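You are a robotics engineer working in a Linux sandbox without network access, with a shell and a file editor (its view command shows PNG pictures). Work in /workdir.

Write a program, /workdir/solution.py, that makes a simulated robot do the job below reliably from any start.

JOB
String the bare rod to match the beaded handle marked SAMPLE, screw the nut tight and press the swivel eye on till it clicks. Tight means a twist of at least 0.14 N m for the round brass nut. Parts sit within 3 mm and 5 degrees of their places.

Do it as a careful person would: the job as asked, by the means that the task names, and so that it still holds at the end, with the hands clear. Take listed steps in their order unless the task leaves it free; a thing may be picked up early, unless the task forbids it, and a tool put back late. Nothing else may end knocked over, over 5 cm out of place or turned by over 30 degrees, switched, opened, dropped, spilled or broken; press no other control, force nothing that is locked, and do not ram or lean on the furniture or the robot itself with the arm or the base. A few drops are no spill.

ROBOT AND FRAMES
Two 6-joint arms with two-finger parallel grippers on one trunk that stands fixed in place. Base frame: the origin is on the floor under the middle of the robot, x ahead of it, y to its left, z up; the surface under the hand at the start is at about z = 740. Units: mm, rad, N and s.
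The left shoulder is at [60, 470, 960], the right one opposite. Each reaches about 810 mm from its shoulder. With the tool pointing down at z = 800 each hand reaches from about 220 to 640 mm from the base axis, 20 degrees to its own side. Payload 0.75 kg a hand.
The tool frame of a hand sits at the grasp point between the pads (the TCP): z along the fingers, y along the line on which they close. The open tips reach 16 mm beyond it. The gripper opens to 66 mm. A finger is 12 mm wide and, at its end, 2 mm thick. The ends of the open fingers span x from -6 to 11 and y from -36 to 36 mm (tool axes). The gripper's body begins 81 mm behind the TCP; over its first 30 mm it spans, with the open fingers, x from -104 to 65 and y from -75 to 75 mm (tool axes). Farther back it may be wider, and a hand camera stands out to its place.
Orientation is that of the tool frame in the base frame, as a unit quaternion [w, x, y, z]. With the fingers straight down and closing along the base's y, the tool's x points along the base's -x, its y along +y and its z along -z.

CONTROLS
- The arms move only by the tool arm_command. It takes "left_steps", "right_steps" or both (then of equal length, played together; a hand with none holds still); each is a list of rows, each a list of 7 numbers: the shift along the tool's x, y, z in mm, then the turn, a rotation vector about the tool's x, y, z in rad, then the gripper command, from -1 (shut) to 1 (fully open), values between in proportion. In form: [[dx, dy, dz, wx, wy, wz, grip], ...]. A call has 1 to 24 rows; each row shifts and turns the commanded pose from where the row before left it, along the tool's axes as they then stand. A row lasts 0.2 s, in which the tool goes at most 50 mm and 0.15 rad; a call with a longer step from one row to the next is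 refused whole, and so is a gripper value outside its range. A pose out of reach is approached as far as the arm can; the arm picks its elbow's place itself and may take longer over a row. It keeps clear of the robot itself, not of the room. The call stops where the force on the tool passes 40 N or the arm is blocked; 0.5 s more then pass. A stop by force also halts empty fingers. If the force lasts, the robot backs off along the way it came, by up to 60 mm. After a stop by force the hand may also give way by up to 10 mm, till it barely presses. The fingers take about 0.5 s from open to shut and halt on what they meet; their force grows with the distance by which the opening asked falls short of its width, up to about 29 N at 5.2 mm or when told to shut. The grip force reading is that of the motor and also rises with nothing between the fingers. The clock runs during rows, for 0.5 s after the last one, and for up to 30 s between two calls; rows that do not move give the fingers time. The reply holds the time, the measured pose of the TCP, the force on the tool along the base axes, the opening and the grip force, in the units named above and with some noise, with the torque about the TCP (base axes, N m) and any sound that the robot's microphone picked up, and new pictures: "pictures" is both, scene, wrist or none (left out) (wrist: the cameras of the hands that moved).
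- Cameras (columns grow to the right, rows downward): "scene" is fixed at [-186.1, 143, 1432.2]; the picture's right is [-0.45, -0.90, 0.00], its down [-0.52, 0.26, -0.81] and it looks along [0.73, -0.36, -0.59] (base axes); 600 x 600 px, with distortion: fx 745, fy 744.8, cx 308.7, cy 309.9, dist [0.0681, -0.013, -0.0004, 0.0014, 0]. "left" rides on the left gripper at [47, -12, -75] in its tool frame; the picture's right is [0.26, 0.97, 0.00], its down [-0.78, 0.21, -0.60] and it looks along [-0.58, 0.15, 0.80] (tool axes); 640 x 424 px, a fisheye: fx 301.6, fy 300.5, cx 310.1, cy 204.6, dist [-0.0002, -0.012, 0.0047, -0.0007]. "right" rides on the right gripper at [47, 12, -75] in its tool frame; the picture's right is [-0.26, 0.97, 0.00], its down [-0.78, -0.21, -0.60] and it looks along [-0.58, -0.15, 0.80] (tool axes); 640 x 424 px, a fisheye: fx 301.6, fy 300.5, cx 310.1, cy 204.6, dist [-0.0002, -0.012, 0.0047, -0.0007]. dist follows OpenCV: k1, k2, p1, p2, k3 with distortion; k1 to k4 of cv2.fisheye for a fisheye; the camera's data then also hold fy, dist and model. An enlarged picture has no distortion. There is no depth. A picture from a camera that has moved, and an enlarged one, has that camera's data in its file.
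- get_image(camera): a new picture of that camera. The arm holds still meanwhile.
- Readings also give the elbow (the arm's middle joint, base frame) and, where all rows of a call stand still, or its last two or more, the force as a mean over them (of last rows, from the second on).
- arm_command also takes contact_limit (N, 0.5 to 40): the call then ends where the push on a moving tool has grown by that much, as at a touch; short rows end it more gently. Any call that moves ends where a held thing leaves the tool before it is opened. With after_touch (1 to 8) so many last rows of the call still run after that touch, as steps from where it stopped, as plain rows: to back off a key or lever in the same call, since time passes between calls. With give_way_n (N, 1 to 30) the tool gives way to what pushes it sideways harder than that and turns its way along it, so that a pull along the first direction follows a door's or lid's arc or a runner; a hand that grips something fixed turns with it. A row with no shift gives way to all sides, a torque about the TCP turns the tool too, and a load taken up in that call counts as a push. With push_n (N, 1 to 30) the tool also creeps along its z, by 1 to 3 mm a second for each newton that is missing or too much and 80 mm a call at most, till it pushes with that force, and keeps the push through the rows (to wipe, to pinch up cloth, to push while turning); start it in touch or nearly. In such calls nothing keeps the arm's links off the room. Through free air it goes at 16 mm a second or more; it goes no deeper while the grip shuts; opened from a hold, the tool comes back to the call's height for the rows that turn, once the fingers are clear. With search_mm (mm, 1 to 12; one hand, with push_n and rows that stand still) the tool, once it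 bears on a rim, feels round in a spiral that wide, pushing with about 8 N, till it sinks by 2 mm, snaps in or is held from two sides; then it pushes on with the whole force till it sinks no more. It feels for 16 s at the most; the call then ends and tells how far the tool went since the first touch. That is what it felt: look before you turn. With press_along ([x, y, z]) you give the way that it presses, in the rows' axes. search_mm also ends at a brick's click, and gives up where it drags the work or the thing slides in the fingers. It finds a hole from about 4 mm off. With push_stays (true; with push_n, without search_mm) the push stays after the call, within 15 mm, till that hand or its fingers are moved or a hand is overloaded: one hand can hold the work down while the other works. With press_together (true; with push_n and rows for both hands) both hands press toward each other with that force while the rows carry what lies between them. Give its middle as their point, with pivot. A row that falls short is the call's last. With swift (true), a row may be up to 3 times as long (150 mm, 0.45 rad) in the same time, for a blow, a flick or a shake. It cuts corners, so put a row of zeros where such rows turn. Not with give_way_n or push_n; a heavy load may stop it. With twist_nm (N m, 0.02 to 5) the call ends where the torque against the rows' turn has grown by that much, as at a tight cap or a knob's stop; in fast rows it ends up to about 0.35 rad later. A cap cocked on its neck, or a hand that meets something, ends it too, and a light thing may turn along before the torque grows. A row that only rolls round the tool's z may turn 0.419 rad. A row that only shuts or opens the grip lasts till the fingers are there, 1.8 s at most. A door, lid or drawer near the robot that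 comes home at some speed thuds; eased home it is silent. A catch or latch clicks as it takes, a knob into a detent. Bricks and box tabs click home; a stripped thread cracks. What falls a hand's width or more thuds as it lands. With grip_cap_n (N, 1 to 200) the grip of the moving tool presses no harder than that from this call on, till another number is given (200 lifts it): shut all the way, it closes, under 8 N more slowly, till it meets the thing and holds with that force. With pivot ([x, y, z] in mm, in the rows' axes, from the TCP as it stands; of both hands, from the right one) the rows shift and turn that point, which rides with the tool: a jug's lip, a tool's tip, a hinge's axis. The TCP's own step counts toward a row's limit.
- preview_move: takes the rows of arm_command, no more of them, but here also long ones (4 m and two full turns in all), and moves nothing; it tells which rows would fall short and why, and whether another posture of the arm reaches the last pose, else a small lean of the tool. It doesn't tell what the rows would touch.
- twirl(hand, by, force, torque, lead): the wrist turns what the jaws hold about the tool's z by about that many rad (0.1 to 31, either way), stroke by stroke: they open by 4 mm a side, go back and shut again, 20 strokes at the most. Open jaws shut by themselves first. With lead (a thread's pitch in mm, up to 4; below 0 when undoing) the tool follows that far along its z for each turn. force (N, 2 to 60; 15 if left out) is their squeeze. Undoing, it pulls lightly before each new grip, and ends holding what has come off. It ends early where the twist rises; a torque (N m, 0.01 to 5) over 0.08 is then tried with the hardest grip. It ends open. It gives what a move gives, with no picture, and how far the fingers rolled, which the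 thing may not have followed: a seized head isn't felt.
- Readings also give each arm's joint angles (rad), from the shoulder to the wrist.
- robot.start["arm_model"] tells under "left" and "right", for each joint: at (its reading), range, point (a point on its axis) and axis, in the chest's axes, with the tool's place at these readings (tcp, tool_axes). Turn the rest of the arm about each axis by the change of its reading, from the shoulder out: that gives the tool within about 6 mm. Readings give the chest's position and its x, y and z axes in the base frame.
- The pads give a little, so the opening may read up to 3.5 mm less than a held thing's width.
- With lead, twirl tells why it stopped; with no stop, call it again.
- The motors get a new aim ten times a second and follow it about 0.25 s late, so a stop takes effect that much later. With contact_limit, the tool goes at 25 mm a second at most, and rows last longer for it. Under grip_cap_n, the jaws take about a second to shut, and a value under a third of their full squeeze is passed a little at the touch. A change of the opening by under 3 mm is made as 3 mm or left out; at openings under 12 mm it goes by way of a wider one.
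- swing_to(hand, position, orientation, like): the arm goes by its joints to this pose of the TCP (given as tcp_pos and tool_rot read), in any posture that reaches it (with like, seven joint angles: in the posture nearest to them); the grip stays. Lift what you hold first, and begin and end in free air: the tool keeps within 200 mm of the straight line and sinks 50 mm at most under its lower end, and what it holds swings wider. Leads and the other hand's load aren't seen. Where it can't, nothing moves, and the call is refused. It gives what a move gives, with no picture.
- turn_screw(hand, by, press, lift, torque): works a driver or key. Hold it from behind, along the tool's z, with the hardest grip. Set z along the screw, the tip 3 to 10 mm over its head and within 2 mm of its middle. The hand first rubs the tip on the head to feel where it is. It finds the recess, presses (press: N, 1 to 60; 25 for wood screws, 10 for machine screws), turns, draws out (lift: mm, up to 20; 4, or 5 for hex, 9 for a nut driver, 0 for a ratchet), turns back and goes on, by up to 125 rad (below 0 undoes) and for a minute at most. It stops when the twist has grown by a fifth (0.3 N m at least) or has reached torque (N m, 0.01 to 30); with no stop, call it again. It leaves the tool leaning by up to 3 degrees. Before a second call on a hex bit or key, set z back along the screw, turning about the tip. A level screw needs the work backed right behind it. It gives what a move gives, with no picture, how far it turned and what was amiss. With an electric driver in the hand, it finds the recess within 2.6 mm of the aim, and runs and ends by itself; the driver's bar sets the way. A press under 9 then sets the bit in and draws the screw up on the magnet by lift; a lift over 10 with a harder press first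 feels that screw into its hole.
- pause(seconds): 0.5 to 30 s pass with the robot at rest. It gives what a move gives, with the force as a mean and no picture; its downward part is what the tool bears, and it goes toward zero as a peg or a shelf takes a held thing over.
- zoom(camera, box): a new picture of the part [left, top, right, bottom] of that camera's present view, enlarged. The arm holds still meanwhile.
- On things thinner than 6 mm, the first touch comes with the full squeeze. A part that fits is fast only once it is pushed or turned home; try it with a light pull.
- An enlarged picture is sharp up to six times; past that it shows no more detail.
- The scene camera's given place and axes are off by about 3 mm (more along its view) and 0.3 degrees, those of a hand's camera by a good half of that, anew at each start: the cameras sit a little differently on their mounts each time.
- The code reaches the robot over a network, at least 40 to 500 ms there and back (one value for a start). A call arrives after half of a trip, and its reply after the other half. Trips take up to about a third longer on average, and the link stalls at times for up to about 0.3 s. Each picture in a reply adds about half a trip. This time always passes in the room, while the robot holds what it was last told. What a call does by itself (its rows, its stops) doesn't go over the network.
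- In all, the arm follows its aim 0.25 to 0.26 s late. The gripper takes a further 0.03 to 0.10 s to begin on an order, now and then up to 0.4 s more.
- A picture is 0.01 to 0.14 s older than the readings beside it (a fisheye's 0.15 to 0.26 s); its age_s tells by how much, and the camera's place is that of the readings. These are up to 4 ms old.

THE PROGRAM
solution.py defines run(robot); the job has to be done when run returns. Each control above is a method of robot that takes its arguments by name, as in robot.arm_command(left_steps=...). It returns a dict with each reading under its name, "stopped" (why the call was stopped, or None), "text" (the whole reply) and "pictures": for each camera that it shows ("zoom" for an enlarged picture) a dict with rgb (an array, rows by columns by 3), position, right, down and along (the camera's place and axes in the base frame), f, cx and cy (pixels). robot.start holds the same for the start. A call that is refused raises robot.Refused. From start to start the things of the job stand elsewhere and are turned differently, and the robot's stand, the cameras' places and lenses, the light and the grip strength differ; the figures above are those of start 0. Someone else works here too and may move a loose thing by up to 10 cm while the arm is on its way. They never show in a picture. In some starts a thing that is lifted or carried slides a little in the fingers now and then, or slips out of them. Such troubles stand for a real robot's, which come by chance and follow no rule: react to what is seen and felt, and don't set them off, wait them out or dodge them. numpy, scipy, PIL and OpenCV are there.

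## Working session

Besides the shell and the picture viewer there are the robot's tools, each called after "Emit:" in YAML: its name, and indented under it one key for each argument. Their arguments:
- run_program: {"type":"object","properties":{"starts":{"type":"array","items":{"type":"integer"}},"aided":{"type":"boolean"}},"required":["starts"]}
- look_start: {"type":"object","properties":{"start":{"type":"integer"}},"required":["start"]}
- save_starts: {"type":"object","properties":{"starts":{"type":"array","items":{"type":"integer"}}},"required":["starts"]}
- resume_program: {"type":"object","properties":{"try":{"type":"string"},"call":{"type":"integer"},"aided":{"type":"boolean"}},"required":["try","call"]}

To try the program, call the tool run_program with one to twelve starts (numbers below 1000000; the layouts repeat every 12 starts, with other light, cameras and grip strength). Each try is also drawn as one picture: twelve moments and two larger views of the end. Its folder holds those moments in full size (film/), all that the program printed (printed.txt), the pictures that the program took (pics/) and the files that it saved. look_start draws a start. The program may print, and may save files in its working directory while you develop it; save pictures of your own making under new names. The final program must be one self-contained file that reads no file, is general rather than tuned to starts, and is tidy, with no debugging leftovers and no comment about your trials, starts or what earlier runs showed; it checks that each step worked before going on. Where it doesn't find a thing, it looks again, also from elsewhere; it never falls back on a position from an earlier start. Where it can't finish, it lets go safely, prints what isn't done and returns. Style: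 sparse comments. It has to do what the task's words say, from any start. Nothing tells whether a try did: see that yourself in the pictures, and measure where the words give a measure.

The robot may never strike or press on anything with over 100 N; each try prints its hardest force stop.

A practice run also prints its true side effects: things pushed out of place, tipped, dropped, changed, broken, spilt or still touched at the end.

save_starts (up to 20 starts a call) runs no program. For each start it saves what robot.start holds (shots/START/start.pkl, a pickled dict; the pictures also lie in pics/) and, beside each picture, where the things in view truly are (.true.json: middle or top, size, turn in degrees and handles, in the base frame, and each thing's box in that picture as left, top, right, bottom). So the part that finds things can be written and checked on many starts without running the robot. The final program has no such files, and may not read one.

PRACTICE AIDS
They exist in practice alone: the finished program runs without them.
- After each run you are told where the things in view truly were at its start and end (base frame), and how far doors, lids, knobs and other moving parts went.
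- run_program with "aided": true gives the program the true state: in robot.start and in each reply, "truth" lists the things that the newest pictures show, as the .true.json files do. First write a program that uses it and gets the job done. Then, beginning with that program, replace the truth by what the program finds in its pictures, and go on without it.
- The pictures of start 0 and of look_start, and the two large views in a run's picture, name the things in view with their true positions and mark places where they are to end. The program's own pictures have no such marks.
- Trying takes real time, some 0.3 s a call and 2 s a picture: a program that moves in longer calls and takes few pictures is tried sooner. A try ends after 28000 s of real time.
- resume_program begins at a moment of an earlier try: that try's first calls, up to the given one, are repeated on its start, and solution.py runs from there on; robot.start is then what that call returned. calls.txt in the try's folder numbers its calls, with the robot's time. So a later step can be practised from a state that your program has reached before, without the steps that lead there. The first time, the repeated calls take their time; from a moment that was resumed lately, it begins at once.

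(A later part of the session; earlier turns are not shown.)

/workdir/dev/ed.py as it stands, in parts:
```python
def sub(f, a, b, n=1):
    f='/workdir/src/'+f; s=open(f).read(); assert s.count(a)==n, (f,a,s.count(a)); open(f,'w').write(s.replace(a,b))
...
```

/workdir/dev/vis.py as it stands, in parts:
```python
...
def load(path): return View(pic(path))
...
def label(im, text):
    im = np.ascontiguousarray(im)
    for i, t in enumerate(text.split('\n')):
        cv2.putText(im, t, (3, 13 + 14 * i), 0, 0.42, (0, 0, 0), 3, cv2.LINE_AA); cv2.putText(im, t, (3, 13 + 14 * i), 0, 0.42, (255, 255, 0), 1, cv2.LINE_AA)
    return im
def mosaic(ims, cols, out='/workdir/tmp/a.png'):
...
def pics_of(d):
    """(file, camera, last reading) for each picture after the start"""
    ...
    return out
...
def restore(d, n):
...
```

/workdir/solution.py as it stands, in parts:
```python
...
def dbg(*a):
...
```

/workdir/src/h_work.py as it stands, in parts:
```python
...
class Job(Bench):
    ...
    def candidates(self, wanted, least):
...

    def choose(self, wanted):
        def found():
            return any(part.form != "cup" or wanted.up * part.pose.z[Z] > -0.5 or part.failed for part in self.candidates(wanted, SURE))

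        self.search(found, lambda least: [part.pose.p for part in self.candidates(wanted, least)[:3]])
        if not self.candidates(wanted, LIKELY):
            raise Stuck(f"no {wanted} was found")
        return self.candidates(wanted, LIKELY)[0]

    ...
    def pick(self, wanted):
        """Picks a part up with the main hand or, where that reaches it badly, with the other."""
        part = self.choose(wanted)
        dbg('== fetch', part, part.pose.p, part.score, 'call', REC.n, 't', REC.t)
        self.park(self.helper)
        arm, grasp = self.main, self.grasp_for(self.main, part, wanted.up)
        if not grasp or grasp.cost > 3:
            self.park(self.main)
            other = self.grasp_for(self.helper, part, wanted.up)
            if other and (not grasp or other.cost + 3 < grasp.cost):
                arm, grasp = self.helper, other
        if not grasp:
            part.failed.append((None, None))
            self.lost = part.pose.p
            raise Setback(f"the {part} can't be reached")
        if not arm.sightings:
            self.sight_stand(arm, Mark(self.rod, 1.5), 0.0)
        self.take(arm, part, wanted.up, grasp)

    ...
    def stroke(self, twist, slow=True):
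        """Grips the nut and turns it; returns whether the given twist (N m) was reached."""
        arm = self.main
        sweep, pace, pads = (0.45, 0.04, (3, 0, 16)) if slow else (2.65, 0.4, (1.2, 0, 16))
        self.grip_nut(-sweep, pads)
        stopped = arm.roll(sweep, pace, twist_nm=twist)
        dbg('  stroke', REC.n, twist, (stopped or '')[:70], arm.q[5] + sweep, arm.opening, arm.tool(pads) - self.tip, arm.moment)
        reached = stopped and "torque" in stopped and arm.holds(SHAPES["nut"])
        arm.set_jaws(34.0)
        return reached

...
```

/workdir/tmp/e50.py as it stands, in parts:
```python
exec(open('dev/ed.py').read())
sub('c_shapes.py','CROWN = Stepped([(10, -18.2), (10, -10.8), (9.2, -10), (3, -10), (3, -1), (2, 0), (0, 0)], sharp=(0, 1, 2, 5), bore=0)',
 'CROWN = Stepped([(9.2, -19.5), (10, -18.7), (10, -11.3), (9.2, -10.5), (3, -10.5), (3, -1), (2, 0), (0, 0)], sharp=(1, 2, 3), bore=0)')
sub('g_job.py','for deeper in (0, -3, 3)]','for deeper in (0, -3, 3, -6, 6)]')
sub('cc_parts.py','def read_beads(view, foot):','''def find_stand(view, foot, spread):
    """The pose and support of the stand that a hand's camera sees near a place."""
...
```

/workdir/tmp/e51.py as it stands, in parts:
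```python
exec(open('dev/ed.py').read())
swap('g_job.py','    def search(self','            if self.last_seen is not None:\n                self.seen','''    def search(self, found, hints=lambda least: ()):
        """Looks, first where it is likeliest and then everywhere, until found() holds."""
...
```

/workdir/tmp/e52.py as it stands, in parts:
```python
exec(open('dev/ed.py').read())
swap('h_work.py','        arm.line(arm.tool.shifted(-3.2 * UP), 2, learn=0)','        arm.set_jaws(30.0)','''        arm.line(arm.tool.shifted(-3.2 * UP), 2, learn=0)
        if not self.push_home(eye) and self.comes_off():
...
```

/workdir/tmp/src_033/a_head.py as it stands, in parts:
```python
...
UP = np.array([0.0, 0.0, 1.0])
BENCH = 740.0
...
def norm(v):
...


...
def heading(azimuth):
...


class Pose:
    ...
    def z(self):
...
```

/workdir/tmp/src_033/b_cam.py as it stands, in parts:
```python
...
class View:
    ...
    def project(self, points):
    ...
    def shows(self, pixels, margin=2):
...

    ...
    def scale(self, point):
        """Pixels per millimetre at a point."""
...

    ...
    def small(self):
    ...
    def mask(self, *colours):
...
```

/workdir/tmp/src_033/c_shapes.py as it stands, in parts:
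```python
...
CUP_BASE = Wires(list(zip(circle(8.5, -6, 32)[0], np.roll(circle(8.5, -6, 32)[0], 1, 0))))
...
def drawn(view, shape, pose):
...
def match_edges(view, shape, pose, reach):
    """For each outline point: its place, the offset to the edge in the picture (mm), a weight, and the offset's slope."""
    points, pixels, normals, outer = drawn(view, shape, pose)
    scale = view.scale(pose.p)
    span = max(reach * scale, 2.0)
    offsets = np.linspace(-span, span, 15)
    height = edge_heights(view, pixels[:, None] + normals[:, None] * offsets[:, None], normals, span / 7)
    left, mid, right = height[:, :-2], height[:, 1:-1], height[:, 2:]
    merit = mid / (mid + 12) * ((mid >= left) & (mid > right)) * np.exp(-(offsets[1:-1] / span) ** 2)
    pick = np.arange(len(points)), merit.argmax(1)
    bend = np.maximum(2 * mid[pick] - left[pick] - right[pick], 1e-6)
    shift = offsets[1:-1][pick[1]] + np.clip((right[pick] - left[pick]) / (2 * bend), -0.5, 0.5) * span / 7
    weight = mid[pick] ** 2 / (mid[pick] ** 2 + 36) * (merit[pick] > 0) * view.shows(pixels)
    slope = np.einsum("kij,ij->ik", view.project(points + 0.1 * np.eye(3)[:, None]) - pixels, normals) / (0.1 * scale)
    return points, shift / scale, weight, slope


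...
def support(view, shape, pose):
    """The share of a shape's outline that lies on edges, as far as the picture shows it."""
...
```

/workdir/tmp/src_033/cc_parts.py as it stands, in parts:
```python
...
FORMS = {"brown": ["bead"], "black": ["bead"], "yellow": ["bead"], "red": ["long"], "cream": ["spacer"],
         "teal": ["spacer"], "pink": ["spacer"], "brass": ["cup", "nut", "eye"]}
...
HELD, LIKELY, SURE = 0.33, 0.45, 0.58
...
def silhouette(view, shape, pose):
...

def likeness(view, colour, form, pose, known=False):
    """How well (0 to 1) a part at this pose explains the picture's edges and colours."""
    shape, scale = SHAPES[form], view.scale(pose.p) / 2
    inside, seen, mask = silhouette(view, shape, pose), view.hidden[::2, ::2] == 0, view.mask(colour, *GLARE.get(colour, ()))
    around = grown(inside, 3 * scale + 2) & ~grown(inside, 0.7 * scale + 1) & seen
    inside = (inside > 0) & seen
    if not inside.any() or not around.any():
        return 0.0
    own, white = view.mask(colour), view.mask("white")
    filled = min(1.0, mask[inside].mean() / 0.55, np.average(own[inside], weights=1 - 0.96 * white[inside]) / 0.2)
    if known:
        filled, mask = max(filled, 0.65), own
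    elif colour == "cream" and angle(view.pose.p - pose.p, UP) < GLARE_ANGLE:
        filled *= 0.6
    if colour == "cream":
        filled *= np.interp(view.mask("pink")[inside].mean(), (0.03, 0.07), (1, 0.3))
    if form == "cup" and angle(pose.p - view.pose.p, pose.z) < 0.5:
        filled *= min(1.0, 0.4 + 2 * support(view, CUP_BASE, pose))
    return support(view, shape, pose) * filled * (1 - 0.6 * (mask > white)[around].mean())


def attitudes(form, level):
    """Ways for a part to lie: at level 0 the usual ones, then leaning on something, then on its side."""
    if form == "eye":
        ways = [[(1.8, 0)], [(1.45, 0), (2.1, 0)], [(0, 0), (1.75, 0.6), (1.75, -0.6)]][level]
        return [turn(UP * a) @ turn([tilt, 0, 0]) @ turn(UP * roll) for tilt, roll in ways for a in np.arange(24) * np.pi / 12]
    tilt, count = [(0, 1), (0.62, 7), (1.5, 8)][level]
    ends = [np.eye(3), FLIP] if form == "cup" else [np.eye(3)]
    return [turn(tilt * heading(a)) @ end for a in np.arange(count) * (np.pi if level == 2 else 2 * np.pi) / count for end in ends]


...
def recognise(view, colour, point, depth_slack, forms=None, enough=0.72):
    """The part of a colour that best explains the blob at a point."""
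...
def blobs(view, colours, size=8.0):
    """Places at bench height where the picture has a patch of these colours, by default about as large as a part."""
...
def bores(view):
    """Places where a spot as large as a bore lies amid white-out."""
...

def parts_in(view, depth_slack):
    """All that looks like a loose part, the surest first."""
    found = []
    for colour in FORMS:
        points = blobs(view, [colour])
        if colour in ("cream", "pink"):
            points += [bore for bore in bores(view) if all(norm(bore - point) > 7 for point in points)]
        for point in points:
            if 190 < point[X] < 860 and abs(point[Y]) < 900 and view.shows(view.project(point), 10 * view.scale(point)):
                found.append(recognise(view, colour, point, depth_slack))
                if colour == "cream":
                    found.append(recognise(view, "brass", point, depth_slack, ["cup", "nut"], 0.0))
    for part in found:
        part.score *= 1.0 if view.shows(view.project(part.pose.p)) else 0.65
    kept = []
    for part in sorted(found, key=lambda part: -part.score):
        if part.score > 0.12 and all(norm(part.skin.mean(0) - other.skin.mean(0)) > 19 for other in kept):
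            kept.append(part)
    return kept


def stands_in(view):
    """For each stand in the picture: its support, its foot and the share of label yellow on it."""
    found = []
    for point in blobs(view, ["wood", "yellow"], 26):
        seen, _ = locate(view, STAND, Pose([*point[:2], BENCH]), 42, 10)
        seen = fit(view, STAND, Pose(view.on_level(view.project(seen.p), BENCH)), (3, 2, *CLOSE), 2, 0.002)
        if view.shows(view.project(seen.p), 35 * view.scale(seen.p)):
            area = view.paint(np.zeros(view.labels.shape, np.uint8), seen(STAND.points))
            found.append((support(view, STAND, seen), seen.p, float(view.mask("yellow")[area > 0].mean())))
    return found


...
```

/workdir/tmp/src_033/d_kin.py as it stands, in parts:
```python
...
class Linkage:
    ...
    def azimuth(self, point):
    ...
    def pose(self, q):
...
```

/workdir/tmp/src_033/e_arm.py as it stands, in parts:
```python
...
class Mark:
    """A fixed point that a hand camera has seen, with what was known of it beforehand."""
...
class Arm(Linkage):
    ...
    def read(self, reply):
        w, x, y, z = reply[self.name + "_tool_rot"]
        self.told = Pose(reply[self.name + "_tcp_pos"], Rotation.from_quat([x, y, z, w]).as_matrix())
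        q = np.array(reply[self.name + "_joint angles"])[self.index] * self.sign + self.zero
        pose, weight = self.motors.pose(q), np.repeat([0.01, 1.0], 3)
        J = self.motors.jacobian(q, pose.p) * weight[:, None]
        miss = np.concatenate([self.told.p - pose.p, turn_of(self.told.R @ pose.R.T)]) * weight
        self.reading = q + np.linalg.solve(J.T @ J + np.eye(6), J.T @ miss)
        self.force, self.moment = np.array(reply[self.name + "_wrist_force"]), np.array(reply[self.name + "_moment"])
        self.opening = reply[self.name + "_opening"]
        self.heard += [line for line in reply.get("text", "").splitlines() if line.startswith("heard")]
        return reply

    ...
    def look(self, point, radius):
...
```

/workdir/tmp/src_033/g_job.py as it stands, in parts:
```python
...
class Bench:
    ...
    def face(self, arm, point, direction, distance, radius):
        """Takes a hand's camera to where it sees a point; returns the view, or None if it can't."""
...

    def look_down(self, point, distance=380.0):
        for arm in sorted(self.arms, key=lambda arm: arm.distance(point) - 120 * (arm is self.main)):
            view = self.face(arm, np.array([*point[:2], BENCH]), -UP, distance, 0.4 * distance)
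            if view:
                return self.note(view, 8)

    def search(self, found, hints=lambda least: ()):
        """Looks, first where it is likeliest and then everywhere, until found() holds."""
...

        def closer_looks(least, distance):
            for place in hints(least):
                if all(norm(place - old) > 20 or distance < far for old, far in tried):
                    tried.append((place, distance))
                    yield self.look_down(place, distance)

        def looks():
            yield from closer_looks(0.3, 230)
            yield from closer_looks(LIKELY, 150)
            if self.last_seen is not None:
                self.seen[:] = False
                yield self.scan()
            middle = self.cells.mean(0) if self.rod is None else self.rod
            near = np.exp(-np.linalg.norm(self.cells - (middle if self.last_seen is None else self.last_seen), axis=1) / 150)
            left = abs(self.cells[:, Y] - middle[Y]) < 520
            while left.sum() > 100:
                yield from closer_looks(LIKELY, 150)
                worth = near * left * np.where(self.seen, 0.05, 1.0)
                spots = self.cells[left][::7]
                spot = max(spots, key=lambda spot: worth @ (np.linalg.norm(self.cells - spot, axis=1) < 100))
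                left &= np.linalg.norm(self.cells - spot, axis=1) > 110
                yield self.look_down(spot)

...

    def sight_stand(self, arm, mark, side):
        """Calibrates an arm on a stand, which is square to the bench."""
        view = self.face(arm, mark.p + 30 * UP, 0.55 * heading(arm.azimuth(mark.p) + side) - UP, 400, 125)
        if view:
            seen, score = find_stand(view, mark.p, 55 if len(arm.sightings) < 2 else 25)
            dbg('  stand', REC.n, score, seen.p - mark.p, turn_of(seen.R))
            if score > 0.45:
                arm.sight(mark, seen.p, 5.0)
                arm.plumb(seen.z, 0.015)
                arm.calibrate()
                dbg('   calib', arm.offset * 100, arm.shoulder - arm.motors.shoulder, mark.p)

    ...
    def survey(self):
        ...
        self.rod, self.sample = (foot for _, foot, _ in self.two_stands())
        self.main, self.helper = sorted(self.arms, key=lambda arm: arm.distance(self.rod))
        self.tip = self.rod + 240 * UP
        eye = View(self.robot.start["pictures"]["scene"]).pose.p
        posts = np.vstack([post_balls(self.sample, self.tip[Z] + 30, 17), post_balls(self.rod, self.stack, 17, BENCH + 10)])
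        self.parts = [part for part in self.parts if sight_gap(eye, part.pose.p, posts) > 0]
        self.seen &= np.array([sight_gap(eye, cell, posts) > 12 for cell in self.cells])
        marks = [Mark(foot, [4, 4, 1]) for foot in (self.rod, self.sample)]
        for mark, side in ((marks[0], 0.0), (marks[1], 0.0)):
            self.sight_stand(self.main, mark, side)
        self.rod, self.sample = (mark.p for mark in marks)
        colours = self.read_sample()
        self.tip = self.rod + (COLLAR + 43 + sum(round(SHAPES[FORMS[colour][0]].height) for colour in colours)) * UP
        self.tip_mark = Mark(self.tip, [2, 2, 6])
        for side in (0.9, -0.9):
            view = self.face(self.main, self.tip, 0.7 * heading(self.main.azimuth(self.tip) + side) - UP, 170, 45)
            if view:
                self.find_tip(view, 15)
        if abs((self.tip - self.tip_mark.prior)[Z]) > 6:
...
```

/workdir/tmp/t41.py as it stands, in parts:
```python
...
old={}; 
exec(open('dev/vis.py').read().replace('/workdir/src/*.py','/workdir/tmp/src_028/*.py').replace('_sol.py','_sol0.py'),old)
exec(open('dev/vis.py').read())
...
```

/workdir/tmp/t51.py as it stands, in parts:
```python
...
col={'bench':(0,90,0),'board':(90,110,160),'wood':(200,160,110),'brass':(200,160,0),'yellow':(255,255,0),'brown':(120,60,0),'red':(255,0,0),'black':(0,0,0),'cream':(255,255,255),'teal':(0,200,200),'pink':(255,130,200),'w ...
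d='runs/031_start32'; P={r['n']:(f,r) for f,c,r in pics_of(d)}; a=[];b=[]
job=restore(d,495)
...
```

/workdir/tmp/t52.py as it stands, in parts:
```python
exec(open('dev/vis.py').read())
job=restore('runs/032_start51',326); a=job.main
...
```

```bash
cd /workdir && tail -22 runs/033_start66/trace.txt | cut -c1-130; echo; grep "== fetch\|SETBACK\|inspect.* 0\.[0-4]" runs/033_start70/trace.txt | grep -v "inspect [0-9]* [a-z]* [a-z]* 0\.[5-9]" | cut -c1-120
```

```text
   settle [-0.21 -0.83 -0.64] [-2.4 -6.7  2.4]
   settle [-0.5  -0.51 -0.21] [-3.2 -6.5  3.4]
  down 527 2 [-0.37 -0.22 -0.14] [-2.2 -5.4  2.5]
  down 528 7.0 [-0.43  1.55  1.4 ] [-1.6 -2.6  2.3]
  spot 531 brass eye 0.84 0.92 [0.77 0.47 0.68] [-0. -0.  1.]
  spot 534 brass eye 0.88 0.96 [ 0.94 -2.76  0.09] [ 0. -0.  1.]
  spot 536 brass eye 0.87 0.96 [0.03 0.29 0.14] [ 0. -0.  1.]
   settle [-0.33  0.13 -1.16] [-12.  -12.4  -6. ]
   settle [-0.52 -0.41  5.58] [-3.  -3.6 -5. ]
   settle [0.15 0.17 2.26] [10.4 10.8  1.6]
   settle [ 0.05 -0.12 -1.1 ] [15.5 14.9  4.8]
   settle [-0.77 -1.13  2.3 ] [-1.6 -2.  -4.1]
  ring 542 3.0
  press 544 6 [-12.  -12.3  -0.8] [-3.12 -3.69 13.26] 3.0 [0.42 0.76]
  press 545 9 [3.5 2.8 7.3] [-0.59 -1.05 12.88] 3.0 [2.29 2.97]
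  press 546 12 [-8.9 -7.9  3.7] [-0.49 -1.34 12.41] 3.0 [2.64 3.6 ]
  press 547 15 [-6.8 -7.6  6.5] [-0.48 -0.74 11.72] 3.0 [2.94 4.4 ]
  press 548 18 [-8.7 -9.2  8.6] [-0.44 -0.39 11.52] 3.0 [3.23 4.85]
  # 549 arm_command heard: snap
  press 549 21 [-7.8 -8.  12.9] [-0.41 -0.17 10.43] 3.3 [3.49 5.08]
  eased [ 0.04 -0.09 10.89]
real 2222.81 cpu 151.89

== fetch brass cup [507.73 256.85 747.26] 0.48 call 122 t 465.3
  inspect 127 brass cup 0.26 [509.9  234.9  764.96] [  2.17 -21.95  17.69] 105.23
SETBACK 127 the brass cup is not where it was
== fetch brass cup [257.61 -30.99 743.42] 0.75 call 198 t 786.8
== fetch brown bead [344.05  90.82 747.24] 0.81 call 228 t 835.8
== fetch cream spacer [ 416.13 -249.57  753.76] 0.67 call 259 t 888.5
== fetch black bead [ 583.67 -261.92  754.77] 0.75 call 289 t 932.5
== fetch teal spacer [ 389.93 -508.75  742.73] 0.69 call 322 t 1010.2
== fetch red bead [ 533.22 -138.24  762.66] 0.71 call 354 t 1053.8
== fetch teal spacer [ 351.24 -197.73  742.92] 0.69 call 384 t 1109.7
== fetch black bead [422.96 172.49 749.22] 0.63 call 413 t 1156.3
  inspect 418 black bead 0.03 [415.16 170.11 751.24] [-0.28  3.41  1.66] 4.23
SETBACK 418 the black bead is not where it was
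== fetch black bead [477.7  178.49 744.61] 0.83 call 421 t 1171.8
== fetch black bead [304.88  13.8  750.44] 0.9 call 439 t 1212.2
== fetch cream spacer [ 345.28 -115.11  744.98] 0.65 call 469 t 1259.2
== fetch brown bead [356.39  88.89 749.83] 0.88 call 496 t 1297.4
  inspect 498 brown bead 0.01 [354.2   89.69 749.03] [-2.19  0.8  -0.8 ] 1.69
SETBACK 498 the brown bead is not where it was
== fetch brown bead [ 709.69 -401.59  748.53] 0.86 call 503 t 1319.5
== fetch brass cup [ 337.25 -361.06  755.87] 0.8 call 534 t 1366.3
== fetch brass nut [364.75 -38.68 743.61] 0.8 call 563 t 1405.4
== fetch brass eye [ 637.94 -103.4   747.25] 0.72 call 669 t 1583.5
```

```bash
cd /workdir && cat > tmp/t53.py <<'EOF'
exec(open('dev/vis.py').read())
col={'bench':(0,90,0),'board':(90,110,160),'wood':(200,160,110),'brass':(200,160,0),'yellow':(255,255,0),'brown':(120,60,0),'red':(255,0,0),'black':(0,0,0),'cream':(255,255,255),'teal':(0,200,200),'pink':(255,130,200),'white':(150,255,150)}
d='runs/033_start70'; a=[];b=[]
job=restore(d,127); p0=np.array([250,-31,746.])
for f,c,r in pics_of(d):
    if c=='scene' or r['n']>200 or r['n']<30: continue
    arm=[x for x in job.arms if x.name==c][0]; arm.read(r); REC.n=r['n']; v=arm.look(job.rod,50)
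    if not v.shows(v.project(p0),5): continue
    ps=[p for p in parts_in(v,8) if norm(p.pose.p-p0)<45]
    print(r['n'],c,v.pose.p.round(),[(str(p),round(p.score,2),p.pose.p.round(),p.pose.z[2].round(1),round(support(v,p.shape,p.pose),2)) for p in ps])
    it=[(ps[0].shape,ps[0].pose)] if ps else [(CUP_BASE,Pose(p0))]
    c0=v.project(it[0][1].p); R=int(36*v.scale(p0))
    cut=lambda im: cv2.resize(cv2.getRectSubPix(im,(2*R,2*R),tuple(map(float,c0))),(220,220))
    a.append(label(cut(v.rgb),str(r['n'])))
    b.append(cut(cv2.resize(sum(v.mask(c)[...,None]*np.uint8(k) for c,k in col.items()),tuple(v.size),interpolation=0)))
mosaic(a[:6]+b[:6],len(a[:6]))
EOF
python3 tmp/t53.py; grep "  note" runs/033_start70/trace.txt | awk '$2>30 && $2<200' | sed -E 's/  note ([0-9]+).*(brass cup \[ ?2[^]]*\] [0-9.]+).*/\1 \2/; s/  note ([0-9]+).*/\1/' | tr '\n' ';'
```

```text
59 left [ 217.   83. 1122.] []
104 right [ 196.  -76. 1118.] [('cream spacer', np.float64(0.5), array([245., -36., 745.]), np.float64(1.0), 0.5)]
164 right [ 258.  -46. 1116.] [('cream spacer', np.float64(0.3), array([242., -35., 744.]), np.float64(1.0), 0.5)]
193 right [ 415. -129. 1115.] [('brass cup', np.float64(0.47), array([243., -35., 752.]), np.float64(1.0), 0.73)]
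198 left [ 252.   91. 1115.] [('brass cup', np.float64(0.75), array([258., -31., 743.]), np.float64(1.0), 0.75)]
42;45;47;49;52;54;56;59;62;64;66;69;72;74;76;78;81;84;86;89;92;94;96;99;102;104;107;110;112;115;118;120;122;127;130;133;135;138;141;143;144;145;146;147;148;149;150;151;152;153;154;155;156;157;158;159;161;164;167;170;172;175;179;181;184;187;189;191;193 brass cup [243. -35. 752.] 0.47;196;198 brass cup [258. -31. 743.] 0.75;
```

View /workdir/tmp/a.png

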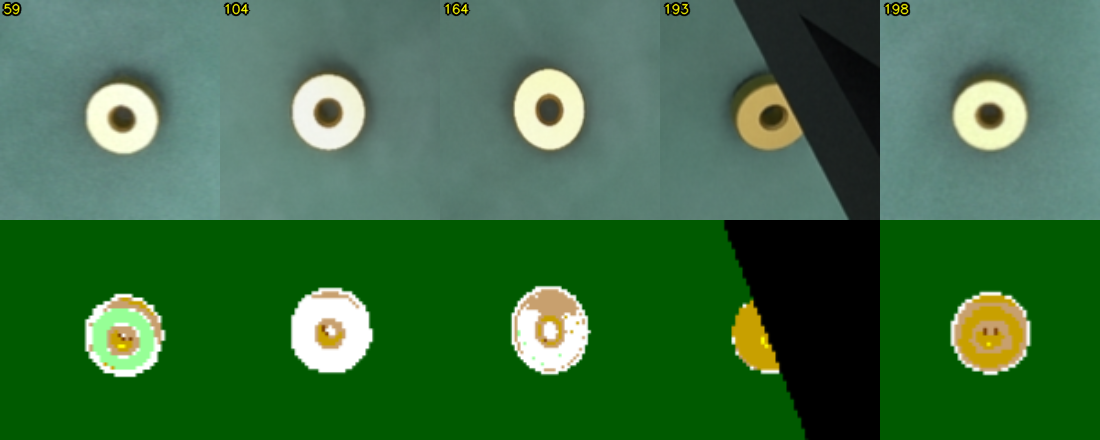

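```bash
cd /workdir && cat > tmp/e53.py <<'EOF'
exec(open('dev/ed.py').read())
sub('cc_parts.py','''    found = []
    for colour in FORMS:
        points = blobs(view, [colour])
        if colour in ("cream", "pink"):
            points += [bore for bore in bores(view) if all(norm(bore - point) > 7 for point in points)]
''','''    found, whited_out = [], {"cream": bores(view) + blobs(view, ["white"]), "pink": bores(view)}
    for colour in FORMS:
        points = blobs(view, [colour])
        for extra in whited_out.get(colour, ()):
            if all(norm(extra - point) > 7 for point in points):
                points.append(extra)
''')
sub('g_job.py','''    def look_down(self, point, distance=380.0):
''','''    def look_down(self, point, distance=380.0, side=0.0):
        """Looks at a place on the bench, from above or at a slant from one side."""
''')
sub('g_job.py','''            view = self.face(arm, np.array([*point[:2], BENCH]), -UP, distance, 0.4 * distance)
''','''            direction = 0.5 * abs(side) * heading(arm.azimuth(point) + side) - UP
            view = self.face(arm, np.array([*point[:2], BENCH]), direction, distance, 0.4 * distance)
''')
sub('g_job.py','def closer_looks(least, distance):','def closer_looks(least, distance, side):')
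sub('g_job.py','yield self.look_down(place, distance)','yield self.look_down(place, distance, side)')
sub('g_job.py','''            yield from closer_looks(0.3, 230)
            yield from closer_looks(LIKELY, 150)
''','''            yield from closer_looks(0.3, 220, 1)
            yield from closer_looks(LIKELY, 160, -1)
''')
sub('g_job.py','''                yield from closer_looks(LIKELY, 150)
''','''                yield from closer_looks(LIKELY, 220, 1)
                yield from closer_looks(LIKELY, 160, -1)
''')
sub('h_work.py','''        self.search(found, lambda least: [part.pose.p for part in self.candidates(wanted, least)[:3]])
''','''        def hints(least):
            # Glaring brass passes for cream.
            pale = [part for part in self.parts if (wanted.colour, part.colour) == ("brass", "cream") and 0.28 < part.score < SURE]
            return [part.pose.p for part in self.candidates(wanted, least)[:3] + pale[-2:]]

        self.search(found, hints)
''')
EOF
grep -q whited_out src/cc_parts.py || python3 tmp/e53.py; ./mk.sh; python3 tmp/t53.py | cut -c1-150 | head -2
cat > tmp/t54.py <<'EOF'
exec(open('dev/vis.py').read())
import time
new=parts_in
s=open('tmp/src_033/cc_parts.py').read(); exec(s[s.index('def parts_in'):s.index('def stands_in')]); old=parts_in
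for d in ('runs/030_start20','runs/033_start70','runs/031_start32'):
    T=[0,0]
    for f,c,r in pics_of(d):
        if c!='scene' or r['n']>30: continue
        v=load(f); t=time.time(); a=old(v,3); T[0]+=time.time()-t; t=time.time(); b=new(v,3); T[1]+=time.time()-t
        A={(str(p),*p.pose.p[:2].round(-1).tolist(),round(float(p.score),1)) for p in a if p.score>.28}; B={(str(p),*p.pose.p[:2].round(-1).tolist(),round(float(p.score),1)) for p in b if p.score>.28}
        if A!=B: print(r['n'],'gone',A-B,'new',B-A)
    print(d,np.array(T))
EOF
python3 tmp/t54.py
```

```text
59 left [ 217.   83. 1122.] [('cream spacer', np.float64(0.68), array([255., -31., 740.]), np.float64(1.0), 0.68)]
104 right [ 196.  -76. 1118.] [('cream spacer', np.float64(0.5), array([245., -36., 745.]), np.float64(1.0), 0.5)]
Still running in the background as job /tmp/bash_jobs.1000/aae7ac10436b (pid 10721).
```

```bash
cd /workdir && ps aux --sort=-%cpu | head -5 | cut -c1-150; cat /tmp/bash_jobs.1000/aae7ac10436b/stdout | tail -5 | cut -c1-200; cat /tmp/bash_jobs.1000/aae7ac10436b/rc
```

```text
USER       PID %CPU %MEM    VSZ   RSS TTY      STAT START   TIME COMMAND
root        51  0.7  0.0      0     0 ?        S     2026   7:17 [kswapd0]
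root         1  0.4  0.3  66152 13932 ?        S<Ll  2026   4:01 /process_api --firecracker-init --addr 0.0.0.0:2024 --max-ws-buffer-size 32768 --bloc
59 left [ 217.   83. 1122.] [('cream spacer', np.float64(0.68), array([255., -31., 740.]), np.float64(1.0), 0.68)]
104 right [ 196.  -76. 1118.] [('cream spacer', np.float64(0.5), array([245., -36., 745.]), np.float64(1.0), 0.5)]
cat: /tmp/bash_jobs.1000/aae7ac10436b/rc: No such file or directory
```

```bash
cd /workdir && kill -INT 10736; sleep 3; tail -20 /tmp/bash_jobs.1000/aae7ac10436b/stderr | cut -c1-200; tail -12 /tmp/bash_jobs.1000/aae7ac10436b/stdout | cut -c1-200; ps -p 10736 -o pid,time,stat
```

```text
Traceback (most recent call last):
  File "/workdir/tmp/t54.py", line 9, in <module>
    v=load(f); t=time.time(); a=old(v,3); T[0]+=time.time()-t; t=time.time(); b=new(v,3); T[1]+=time.time()-t
                                ~~~^^^^^
  File "<string>", line 10, in parts_in
  File "/workdir/tmp/_sol.py", line 572, in recognise
    for pose in first_guesses(view, form, level, point):
                ~~~~~~~~~~~~~^^^^^^^^^^^^^^^^^^^^^^^^^^
  File "/workdir/tmp/_sol.py", line 561, in first_guesses
    places, merit = shifts(view, shape, pose, min(12, 0.6 * shape.extent), 1.5)
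                    ~~~~~~^^^^^^^^^^^^^^^^^^^^^^^^^^^^^^^^^^^^^^^^^^^^^^^^^^^^^
  File "/workdir/tmp/_sol.py", line 552, in shifts
    height = edge_heights(view, grid, normals, 0.6 * pitch * view.scale(pose.p)) * view.shows(grid)
             ~~~~~~~~~~~~^^^^^^^^^^^^^^^^^^^^^^^^^^^^^^^^^^^^^^^^^^^^^^^^^^^^^^^
  File "/workdir/tmp/_sol.py", line 394, in edge_heights
    return np.sqrt(np.maximum(across - 3 * along, 0))
                   ~~~~~~~~~~^^^^^^^^^^^^^^^^^^^^^^^
KeyboardInterrupt
59 left [ 217.   83. 1122.] [('cream spacer', np.float64(0.68), array([255., -31., 740.]), np.float64(1.0), 0.68)]
104 right [ 196.  -76. 1118.] [('cream spacer', np.float64(0.5), array([245., -36., 745.]), np.float64(1.0), 0.5)]
24 gone set() new {('cream spacer', 550.0, 20.0, 0.5)}
26 gone set() new {('cream spacer', 720.0, 330.0, 0.5)}
runs/030_start20 [115.3  121.17]
runs/033_start70 [157.71 157.27]
  PID     TIME STAT
```

```bash
cd /workdir && cat > tmp/t55.py <<'EOF'
exec(open('dev/vis.py').read())
import re,time
cv2.setNumThreads(1)
from multiprocessing import Pool
def one(d):
    L=open(d+'/trace.txt').read().split('\n'); out=[]
    ns={int(l.split()[1]) for l in L if l.startswith(('  note','  inspect')) and 'cream spacer' in l}
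    wide={int(l.split()[1]) for l in L if l.startswith('  note') or l.startswith('  inspect') and re.search('brass (cup|nut)',l)}
    for f,c,r in pics_of(d):
        if r['n'] not in ns and (c=='scene' or r['n'] not in wide): continue
        v=load(f); pts=blobs(v,['cream'])
        pts+=[p for p in blobs(v,['white']) if all(norm(p-q)>7 for q in pts)]
        for pt in pts[:6]:
            if not (190<pt[0]<800 and abs(pt[1])<700 and v.shows(v.project(pt),10*v.scale(pt))): continue
            sl=3 if c=='scene' else 25
            p=recognise(v,'cream',pt,sl,None,-1)
            if p.score==0: continue
            s=support(v,p.shape,p.pose)
            if s<0.45: continue
            b=recognise(v,'brass',pt,sl,['cup','nut'],-1)
            ins=silhouette(v,p.shape,p.pose)>0; R=int(18*v.scale(p.pose.p))
            if not ins.any(): continue
            crop=cv2.resize(cv2.getRectSubPix(v.rgb,(2*R,2*R),tuple(map(float,v.project(p.pose.p)))),(84,84),interpolation=cv2.INTER_AREA)
            out.append(dict(d=d,f=f,n=r['n'],c=c,pt=pt,sl=sl,score=p.score,s=s,b=b.score,bs=support(v,b.shape,b.pose),pose=(p.pose.p,p.pose.R),bpose=(b.form,b.pose.p,b.pose.R),crop=crop,**{k:v.mask(k)[ins].mean() for k in ('brass','yellow','wood','brown','cream','white')}))
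    return out
if __name__=='__main__':
    ds=sorted(glob.glob('runs/03[23]_*'))+['runs/030_start20','runs/031_start32']; A=[]; t=time.time()
    with Pool(2) as p:
        for o in p.imap(one,ds):
            A+=o; pickle.dump(A,open('tmp/cream.pkl','wb'))
    print(len(A),time.time()-t)
EOF
OMP_NUM_THREADS=1 OPENBLAS_NUM_THREADS=1 timeout 560 python3 tmp/t55.py; python3 -c "
import pickle;A=pickle.load(open('/workdir/tmp/cream.pkl','rb'));print(len(A),A[-1]['d'])"
```

```text
477 72.68277430534363
477 runs/031_start32
```

```bash
cd /workdir && cat > tmp/t56.py <<'EOF'
exec(open('dev/vis.py').read())
A=[a for a in pickle.load(open('tmp/cream.pkl','rb')) if a['score']>0.25]
A.sort(key=lambda a:-a['brass']); print(len(A),np.histogram([a['brass'] for a in A],[0,1e-9,.005,.01,.02,.04,.08,.2,1])[0])
mosaic([label(a['crop'].copy(),f"{a['brass']:.3f}\n\n\n\n\n{a['score']:.2f} {a['b']:.2f}") for a in A[:72]],12)
EOF
python3 tmp/t56.py
```

```text
471 [427  13   4  13   2   2   4   6]
```

View /workdir/tmp/a.png

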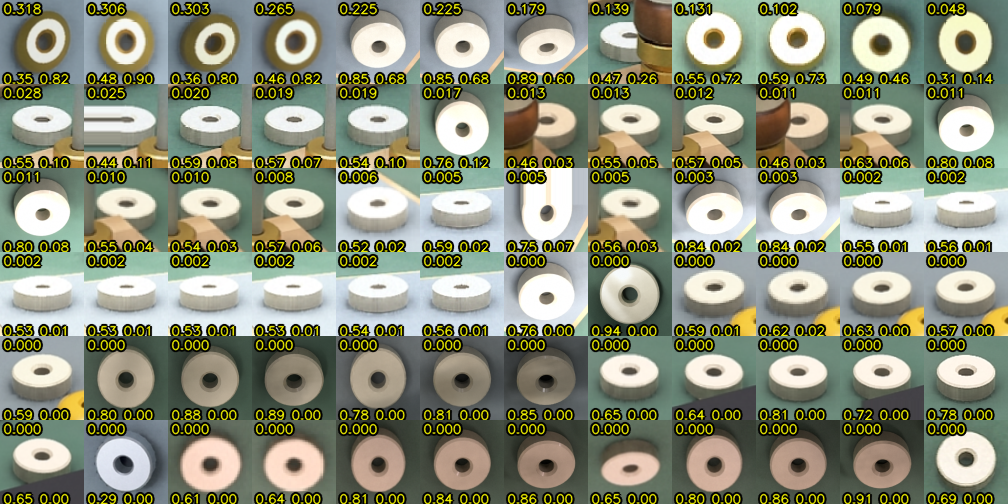

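```bash
cd /workdir && cat > tmp/e56.py <<'EOF'
exec(open('dev/ed.py').read())
sub('cc_parts.py','''    own, white = view.mask(colour), view.mask("white")
    filled = min(1.0, mask[inside].mean() / 0.55, np.average(own[inside], weights=1 - 0.96 * white[inside]) / 0.2)
''','''    own, white, bright = view.mask(colour), view.mask("white"), view.small[..., 1] > 215
    glare = white | (bright > own) * (colour == "brass")
    filled = min(1.0, mask[inside].mean() / 0.55, np.average(own[inside], weights=1 - 0.96 * glare[inside]) / 0.2)
''')
sub('cc_parts.py','''        filled *= np.interp(view.mask("pink")[inside].mean(), (0.03, 0.07), (1, 0.3))
''','''        foreign = view.mask("pink") | (view.mask("brass") > bright)
        filled *= np.interp(foreign[inside].mean(), (0.03, 0.07), (1, 0.3))
''')
EOF
grep -q foreign src/cc_parts.py || python3 tmp/e56.py; cat > tmp/t57.py <<'EOF'
exec(open('dev/vis.py').read())
A=pickle.load(open('tmp/cream.pkl','rb'))
for a in A:
    v=load(a['f']); a['ns']=likeness(v,'cream','spacer',Pose(*a['pose'])); a['nb']=likeness(v,'brass',a['bpose'][0],Pose(*a['bpose'][1:]))
s=open('tmp/src_033/cc_parts.py').read(); exec(s[s.index('def likeness'):s.index('def attitudes')])
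for a in A:
    v=load(a['f']); a['os']=likeness(v,'cream','spacer',Pose(*a['pose'])); a['ob']=likeness(v,'brass',a['bpose'][0],Pose(*a['bpose'][1:]))
B=[a for a in A if abs(a['ns']-a['os'])>.02 or abs(a['nb']-a['ob'])>.05 or a['nb']>.3]
B.sort(key=lambda a:-a['nb']); print(len(B))
mosaic([label(a['crop'].copy(),f"{a['os']:.2f} {a['ob']:.2f}\n\n\n\n\n{a['ns']:.2f} {a['nb']:.2f}") for a in B[:36]],12)
EOF
export OMP_NUM_THREADS=1 OPENBLAS_NUM_THREADS=1; timeout 200 python3 tmp/t53.py | cut -c1-130; timeout 300 python3 tmp/t57.py
```

```text
59 left [ 217.   83. 1122.] [('brass cup', np.float64(0.66), array([255., -29., 746.]), np.float64(1.0), 0.74)]
104 right [ 196.  -76. 1118.] [('brass cup', np.float64(0.47), array([246., -35., 739.]), np.float64(1.0), 0.76)]
164 right [ 258.  -46. 1116.] [('brass cup', np.float64(0.62), array([243., -36., 740.]), np.float64(1.0), 0.8)]
193 right [ 415. -129. 1115.] [('brass cup', np.float64(0.47), array([243., -35., 752.]), np.float64(1.0), 0.73)]
198 left [ 252.   91. 1115.] [('brass cup', np.float64(0.75), array([258., -31., 743.]), np.float64(1.0), 0.75)]
21
```

View /workdir/tmp/a.png

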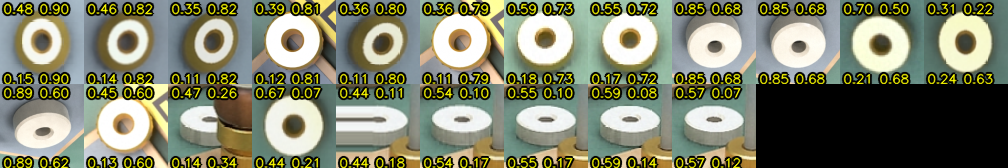

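```bash
cd /workdir && cat > dev/final.py <<'EOF'
"""builds the final solution.py from src/"""
import glob,re,ast
s=''.join(open(f).read() for f in sorted(glob.glob('/workdir/src/*.py')))
s=''.join(l for l in s.splitlines(True) if not re.match(r'\s*(dbg|save)\(',l))
s=re.sub(r'\n{4,}','\n\n\n',s).rstrip()+'\n'
assert not re.search(r'\b(dbg|REC|save|truth|open\()',s)
t=ast.parse(s); open('/workdir/solution.py','w').write(s)
for f in ast.walk(t):
    if isinstance(f,ast.FunctionDef):
        st={n.id for n in ast.walk(f) if isinstance(n,ast.Name) and isinstance(n.ctx,ast.Store)}|{a.arg for a in f.args.args}
        ld={n.id for n in ast.walk(f) if isinstance(n,ast.Name) and isinstance(n.ctx,ast.Load)}
        if st-ld-{'_','self'}: print('unused in',f.name,st-ld-{'_','self'})
used={n.id for n in ast.walk(t) if isinstance(n,ast.Name) and isinstance(n.ctx,ast.Load)}|{n.attr for n in ast.walk(t) if isinstance(n,ast.Attribute) and isinstance(n.ctx,ast.Load)}
made={n.name for n in ast.walk(t) if isinstance(n,(ast.FunctionDef,ast.ClassDef))}|{n.attr for n in ast.walk(t) if isinstance(n,ast.Attribute) and isinstance(n.ctx,ast.Store)}|{n.id for b in t.body if isinstance(b,ast.Assign) for n in ast.walk(b) if isinstance(n,ast.Name) and isinstance(n.ctx,ast.Store)}
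print('never read',made-used); L=s.splitlines(); print(len(L),'lines; over 120:',sum(len(l)>120 for l in L),'over 135:',sum(len(l)>135 for l in L))
EOF
python3 dev/final.py; grep -n "#" solution.py | cut -c1-150; awk 'length>132 {print FNR": "$0}' solution.py
```

```text
unused in match_edges {'outer'}
unused in outline {'eye'}
never read {'__call__', 'moment', 'run', '__str__', '__matmul__'}
1946 lines; over 120: 47 over 135: 8
78:# ---------------------------------------------------------------- pictures
233:# ---------------------------------------------------------------- shapes and their outlines
451:# ---------------------------------------------------------------- finding the loose parts
456:GLARE_ANGLE = 0.12  # A level face mirrors the lamps when it is seen from straight above.
701:# ---------------------------------------------------------------- kinematics
804:# ---------------------------------------------------------------- arms
841:        # Friction: how far (rad) the aim has to lead each joint when it moves backward and forward.
899:    # -- moving
984:    # -- seeing
1055:# ---------------------------------------------------------------- the room and the ways through it
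1251:# ---------------------------------------------------------------- the bench as far as it is known
1467:# ---------------------------------------------------------------- the work
1475:    # -- picking up and putting down
1488:            # Glaring brass passes for cream.
1675:    # -- stringing
1777:    # -- the nut
1830:    # -- the eye
1881:    # -- setbacks
384: CROWN = Stepped([(9.2, -19.5), (10, -18.7), (10, -11.3), (9.2, -10.5), (3, -10.5), (3, -1), (2, 0), (0, 0)], sharp=(1, 2, 3), bore=0)
632:     mask = cv2.morphologyEx(view.mask("board", "wood", "white") * free, cv2.MORPH_OPEN, np.ones((int(1.5 * scale) | 1,) * 2, np.uint8))
729:         self.index, self.sign, self.zero = [0, 1, 3, 4, 5, 6], np.array([side, 1, 1, side, 1, side]), np.array([0, kink, -kink, 0, 0, 0])
801: FINGER = np.array([(x, y, z) for z, xs, ys in ((16.3, (-1.2, 9.2), (-0.4, 2.2)), (-45, (-22, 24), (0, 26))) for x in xs for y in ys])
1037:                 terms.append(([*range(9), *range(first, first + 3)], weight @ tool.R.T @ J, weight @ tool.R.T @ (tool(local) - mark.p)))
1063: DECK = np.vstack([balls([DECK_EDGE + (-0.8 * r, y, -0.8 * r - down) for y in np.arange(-600, 601, 1.2 * r)], r) for r, down in ((10, 0), (30, 25))])
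1069:                   for y in np.linspace(2.5 - b, b - 2.5, int(b / 2.5)) if min(a - abs(x), b - abs(y)) < (20 if z == PLATE[Z] else 3)], 3.3)
1093:     around, skew, lean = (v.reshape(-1, 1) for v in np.meshgrid(np.arange(48) * np.pi / 24, np.arange(-2, 3) * depth / 50, np.arange(-14, 15) * 0.07))
1179:         length = max(np.linalg.norm(np.diff(path, axis=0), axis=1).sum() for path in (*origins[:2], 250 * axes[0][..., X], 250 * axes[0][..., Y]))
1245:     pace = np.interp(np.arange(len(postures)), np.arange(0, len(postures), 3), np.clip(headroom(arm, postures[::3], solid) - 8, 9, 32))
1344:                     view.hiding(middle + CORNERS * (half + 12) @ axes.T for middle, axes, half in zip(*arm.boxes(arm.q, arm.opening)))
1485:             return any(part.form != "cup" or wanted.up * part.pose.z[Z] > -0.5 or part.failed for part in self.candidates(wanted, SURE))
1624:             lies = [(abs(tilt), about(Y, tilt) @ load.mouth.R.T @ load.pose.R) for tilt in (0, 0.25, -0.25, 1.5, -1.5, 1.7, -1.7, np.pi)]
```

```bash
cd /workdir && cat > tmp/e58.py <<'EOF'
exec(open('dev/ed.py').read())
import ast,glob
sub('c_shapes.py','    points, pixels, normals, outer = drawn(view, shape, pose)\n    scale','    points, pixels, normals, _ = drawn(view, shape, pose)\n    scale')
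sub('e_arm.py','''self.force, self.moment = np.array(reply[self.name + "_wrist_force"]), np.array(reply[self.name + "_moment"])''','''self.force = np.array(reply[self.name + "_wrist_force"])''')
sub('h_work.py',', arm.moment)',')')
sub('g_job.py','''        for mark, side in ((marks[0], 0.0), (marks[1], 0.0)):
            self.sight_stand(self.main, mark, side)
''','''        for mark in marks:
            self.sight_stand(self.main, mark)
''')
sub('g_job.py','def sight_stand(self, arm, mark, side):','def sight_stand(self, arm, mark):')
sub('g_job.py','heading(arm.azimuth(mark.p) + side)','heading(arm.azimuth(mark.p))')
sub('h_work.py','Mark(self.rod, 1.5), 0.0)','Mark(self.rod, 1.5))')
tree=lambda: ast.dump(ast.parse(''.join(open(f).read() for f in sorted(glob.glob('src/*.py')))))
before=tree()
# wrap long lines inside brackets
def wrap(l):
    if len(l)<=124 or l.lstrip().startswith(('dbg(','"""','#')): return [l]
    best=None; stack=[]; q=None
    for i,ch in enumerate(l):
        if q: q=None if ch==q else q; continue
        if ch in '"\'': q=ch
        elif ch in '([{': stack.append(i)
        elif ch in ')]}': stack and stack.pop()
        elif ch==' ' and stack and i<=120 and (l[i-1]==',' or l[i+1:].startswith(('for ','if ','or ','and '))):
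            ind=stack[-1]+1
            if ind+len(l)-i-1<=120 and i>ind+20:
                cost=len(stack)*25-(30 if l[i+1:].startswith(('for ','if ')) else 0)-i*0.2
                if not best or cost<best[0]: best=cost,i,ind
    return [l[:best[1]],' '*best[2]+l[best[1]+1:]] if best else [l]
for f in glob.glob('src/*.py'):
    s='\n'.join(x for l in open(f).read().split('\n') for x in wrap(l)); open(f,'w').write(s)
assert tree()==before
EOF
grep -q "self.moment" src/e_arm.py && { cp solution.py tmp/before_wrap.py; python3 tmp/e58.py; }; python3 dev/final.py; diff tmp/before_wrap.py solution.py | grep '^>' | cut -c3-; echo ----; awk 'length>124 {print FNR": "$0}' solution.py
```

```text
unused in outline {'eye'}
never read {'__str__', 'run', '__call__', '__matmul__'}
1972 lines; over 120: 21 over 135: 3
        known = np.array([tone for _, tone in PALETTE]) + (np.median(tones[green], 0)
                                                           if green.mean() > 0.03 else BENCH_TONE)
CROWN = Stepped([(9.2, -19.5), (10, -18.7), (10, -11.3), (9.2, -10.5), (3, -10.5), (3, -1), (2, 0), (0, 0)],
                sharp=(1, 2, 3), bore=0)
    points, pixels, normals, _ = drawn(view, shape, pose)
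    return float(worth @ (weight * np.exp(-0.5 * (offset / tolerance) ** 2)) / max(worth @ view.shows(pixels),
                                                                                   worth.sum() / 2))
        return [turn(UP * a) @ turn([tilt, 0, 0]) @ turn(UP * roll) for tilt, roll in ways
                for a in np.arange(24) * np.pi / 12]
    return [turn(tilt * heading(a)) @ end for a in np.arange(count) * (np.pi if level == 2 else 2 * np.pi) / count
            for end in ends]
    mask = cv2.morphologyEx(view.mask("board", "wood", "white") * free, cv2.MORPH_OPEN,
                            np.ones((int(1.5 * scale) | 1,) * 2, np.uint8))
        leans = (pose.turned(turn(lean * heading(self.azimuth(ends) - np.pi / 2)), ends)
                 for lean in np.arange(0, 0.6, 0.01))
    fingers = [(0, -0.8 - 0.35 * (16 - z0), 8.8 + 0.23 * (16 - z0),
                *sorted((s * half, s * (half + 1.8 + 0.4 * (16 - z0)))), z0, z1)
FINGER = np.array([(x, y, z) for z, xs, ys in ((16.3, (-1.2, 9.2), (-0.4, 2.2)), (-45, (-22, 24), (0, 26))) for x in xs
                   for y in ys])
        self.force = np.array(reply[self.name + "_wrist_force"])
            self.read(self.robot.swing_to(hand=self.name, position=pose.p.tolist(), orientation=[w, x, y, z],
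                                          like=like.tolist()))
            self.drag[self.forward, range(6)] += learn * np.clip(postures[-1] - self.q, -0.012,
                                                                 0.012) / self.load_share(self.q)
                terms.append(([*range(9), *range(first, first + 3)], weight @ tool.R.T @ J,
                              weight @ tool.R.T @ (tool(local) - mark.p)))
DECK = np.vstack([balls([DECK_EDGE + (-0.8 * r, y, -0.8 * r - down) for y in np.arange(-600, 601, 1.2 * r)], r)
                  for r, down in ((10, 0), (30, 25))])
    for yaw, lean, roll, far in product(np.arange(-4, 5) * 0.35, np.arange(-3, 6) * 0.17, (-0.7, 0, 0.7),
                                        (0.8, 1, 1.3, 1.7)):
        length = max(np.linalg.norm(np.diff(path, axis=0), axis=1).sum()
                     for path in (*origins[:2], 250 * axes[0][..., X], 250 * axes[0][..., Y]))
    pace = np.interp(np.arange(len(postures)), np.arange(0, len(postures), 3),
                     np.clip(headroom(arm, postures[::3], solid) - 8, 9, 32))
            if camera.shows(camera.project(point),
                            -25 * camera.scale(point)) and (self.tip is None or abs(y - self.tip[Y]) < 520):
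                view.hiding(DECK_EDGE + (CORNERS - [1, -1, 1]) * [40, 100, 40] + [6, side, 6]
                            for side in range(-600, 600, 200))
                    view.hiding(middle + CORNERS * (half + 12) @ axes.T
                                for middle, axes, half in zip(*arm.boxes(arm.q, arm.opening)))
            near = np.exp(-np.linalg.norm(self.cells - (middle if self.last_seen is None else self.last_seen),
                                          axis=1) / 150)
        seen, score = max((locate(view, self.top, guess, spread, 3 + spread)
                           for guess in guesses), key=lambda found: found[1])
    def sight_stand(self, arm, mark):
        view = self.face(arm, mark.p + 30 * UP, 0.55 * heading(arm.azimuth(mark.p)) - UP, 400, 125)
            arm.line(arm.in_reach(arm.tool.shifted(max(0, BENCH + 330 - arm.tool.p[Z]) * UP - 60 * heading(arm.q[0]))),
                     20, rest=0)
        for mark in marks:
            self.sight_stand(self.main, mark)
            return any(part.form != "cup" or wanted.up * part.pose.z[Z] > -0.5 or part.failed
                       for part in self.candidates(wanted, SURE))
            pale = [part for part in self.parts
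                    if (wanted.colour, part.colour) == ("brass", "cream") and 0.28 < part.score < SURE]
        arm.load = Part(part.colour, part.form, Pose(hold.p * [1, 0, 1], hold.R), part.score, up
                        or np.copysign(1, part.pose.z[Z]))
            lies = [(abs(tilt), about(Y, tilt) @ load.mouth.R.T @ load.pose.R)
                    for tilt in (0, 0.25, -0.25, 1.5, -1.5, 1.7, -1.7, np.pi)]
            self.sight_stand(arm, Mark(self.rod, 1.5))
----
521:     inside, seen, mask = silhouette(view, shape, pose), view.hidden[::2, ::2] == 0, view.mask(colour, *GLARE.get(colour, ()))
735:         self.index, self.sign, self.zero = [0, 1, 3, 4, 5, 6], np.array([side, 1, 1, side, 1, side]), np.array([0, kink, -kink, 0, 0, 0])
897:         """For each posture and box, the distance to the nearest ball (x, y, z, radius) and the height of its lowest corner."""
1082:                   for y in np.linspace(2.5 - b, b - 2.5, int(b / 2.5)) if min(a - abs(x), b - abs(y)) < (20 if z == PLATE[Z] else 3)], 3.3)
1106:     around, skew, lean = (v.reshape(-1, 1) for v in np.meshgrid(np.arange(48) * np.pi / 24, np.arange(-2, 3) * depth / 50, np.arange(-14, 15) * 0.07))
1223:         return len(postures) + (np.maximum(wanted - room, 0) ** 2).sum() / 8, (room - np.minimum(wanted - 4, wanted * 0.55)).min()
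1708:         """A place for over_rod, just so far aside that the camera sees the tip past the hand; and how freely it does (mm)."""
1733:                     cost = 2 * shortfall(ease, 0.6) + 5 * shortfall(gap, 25) + 0.05 * norm(postures[0][[3, 5]]) ** 2 - depth / 100
```

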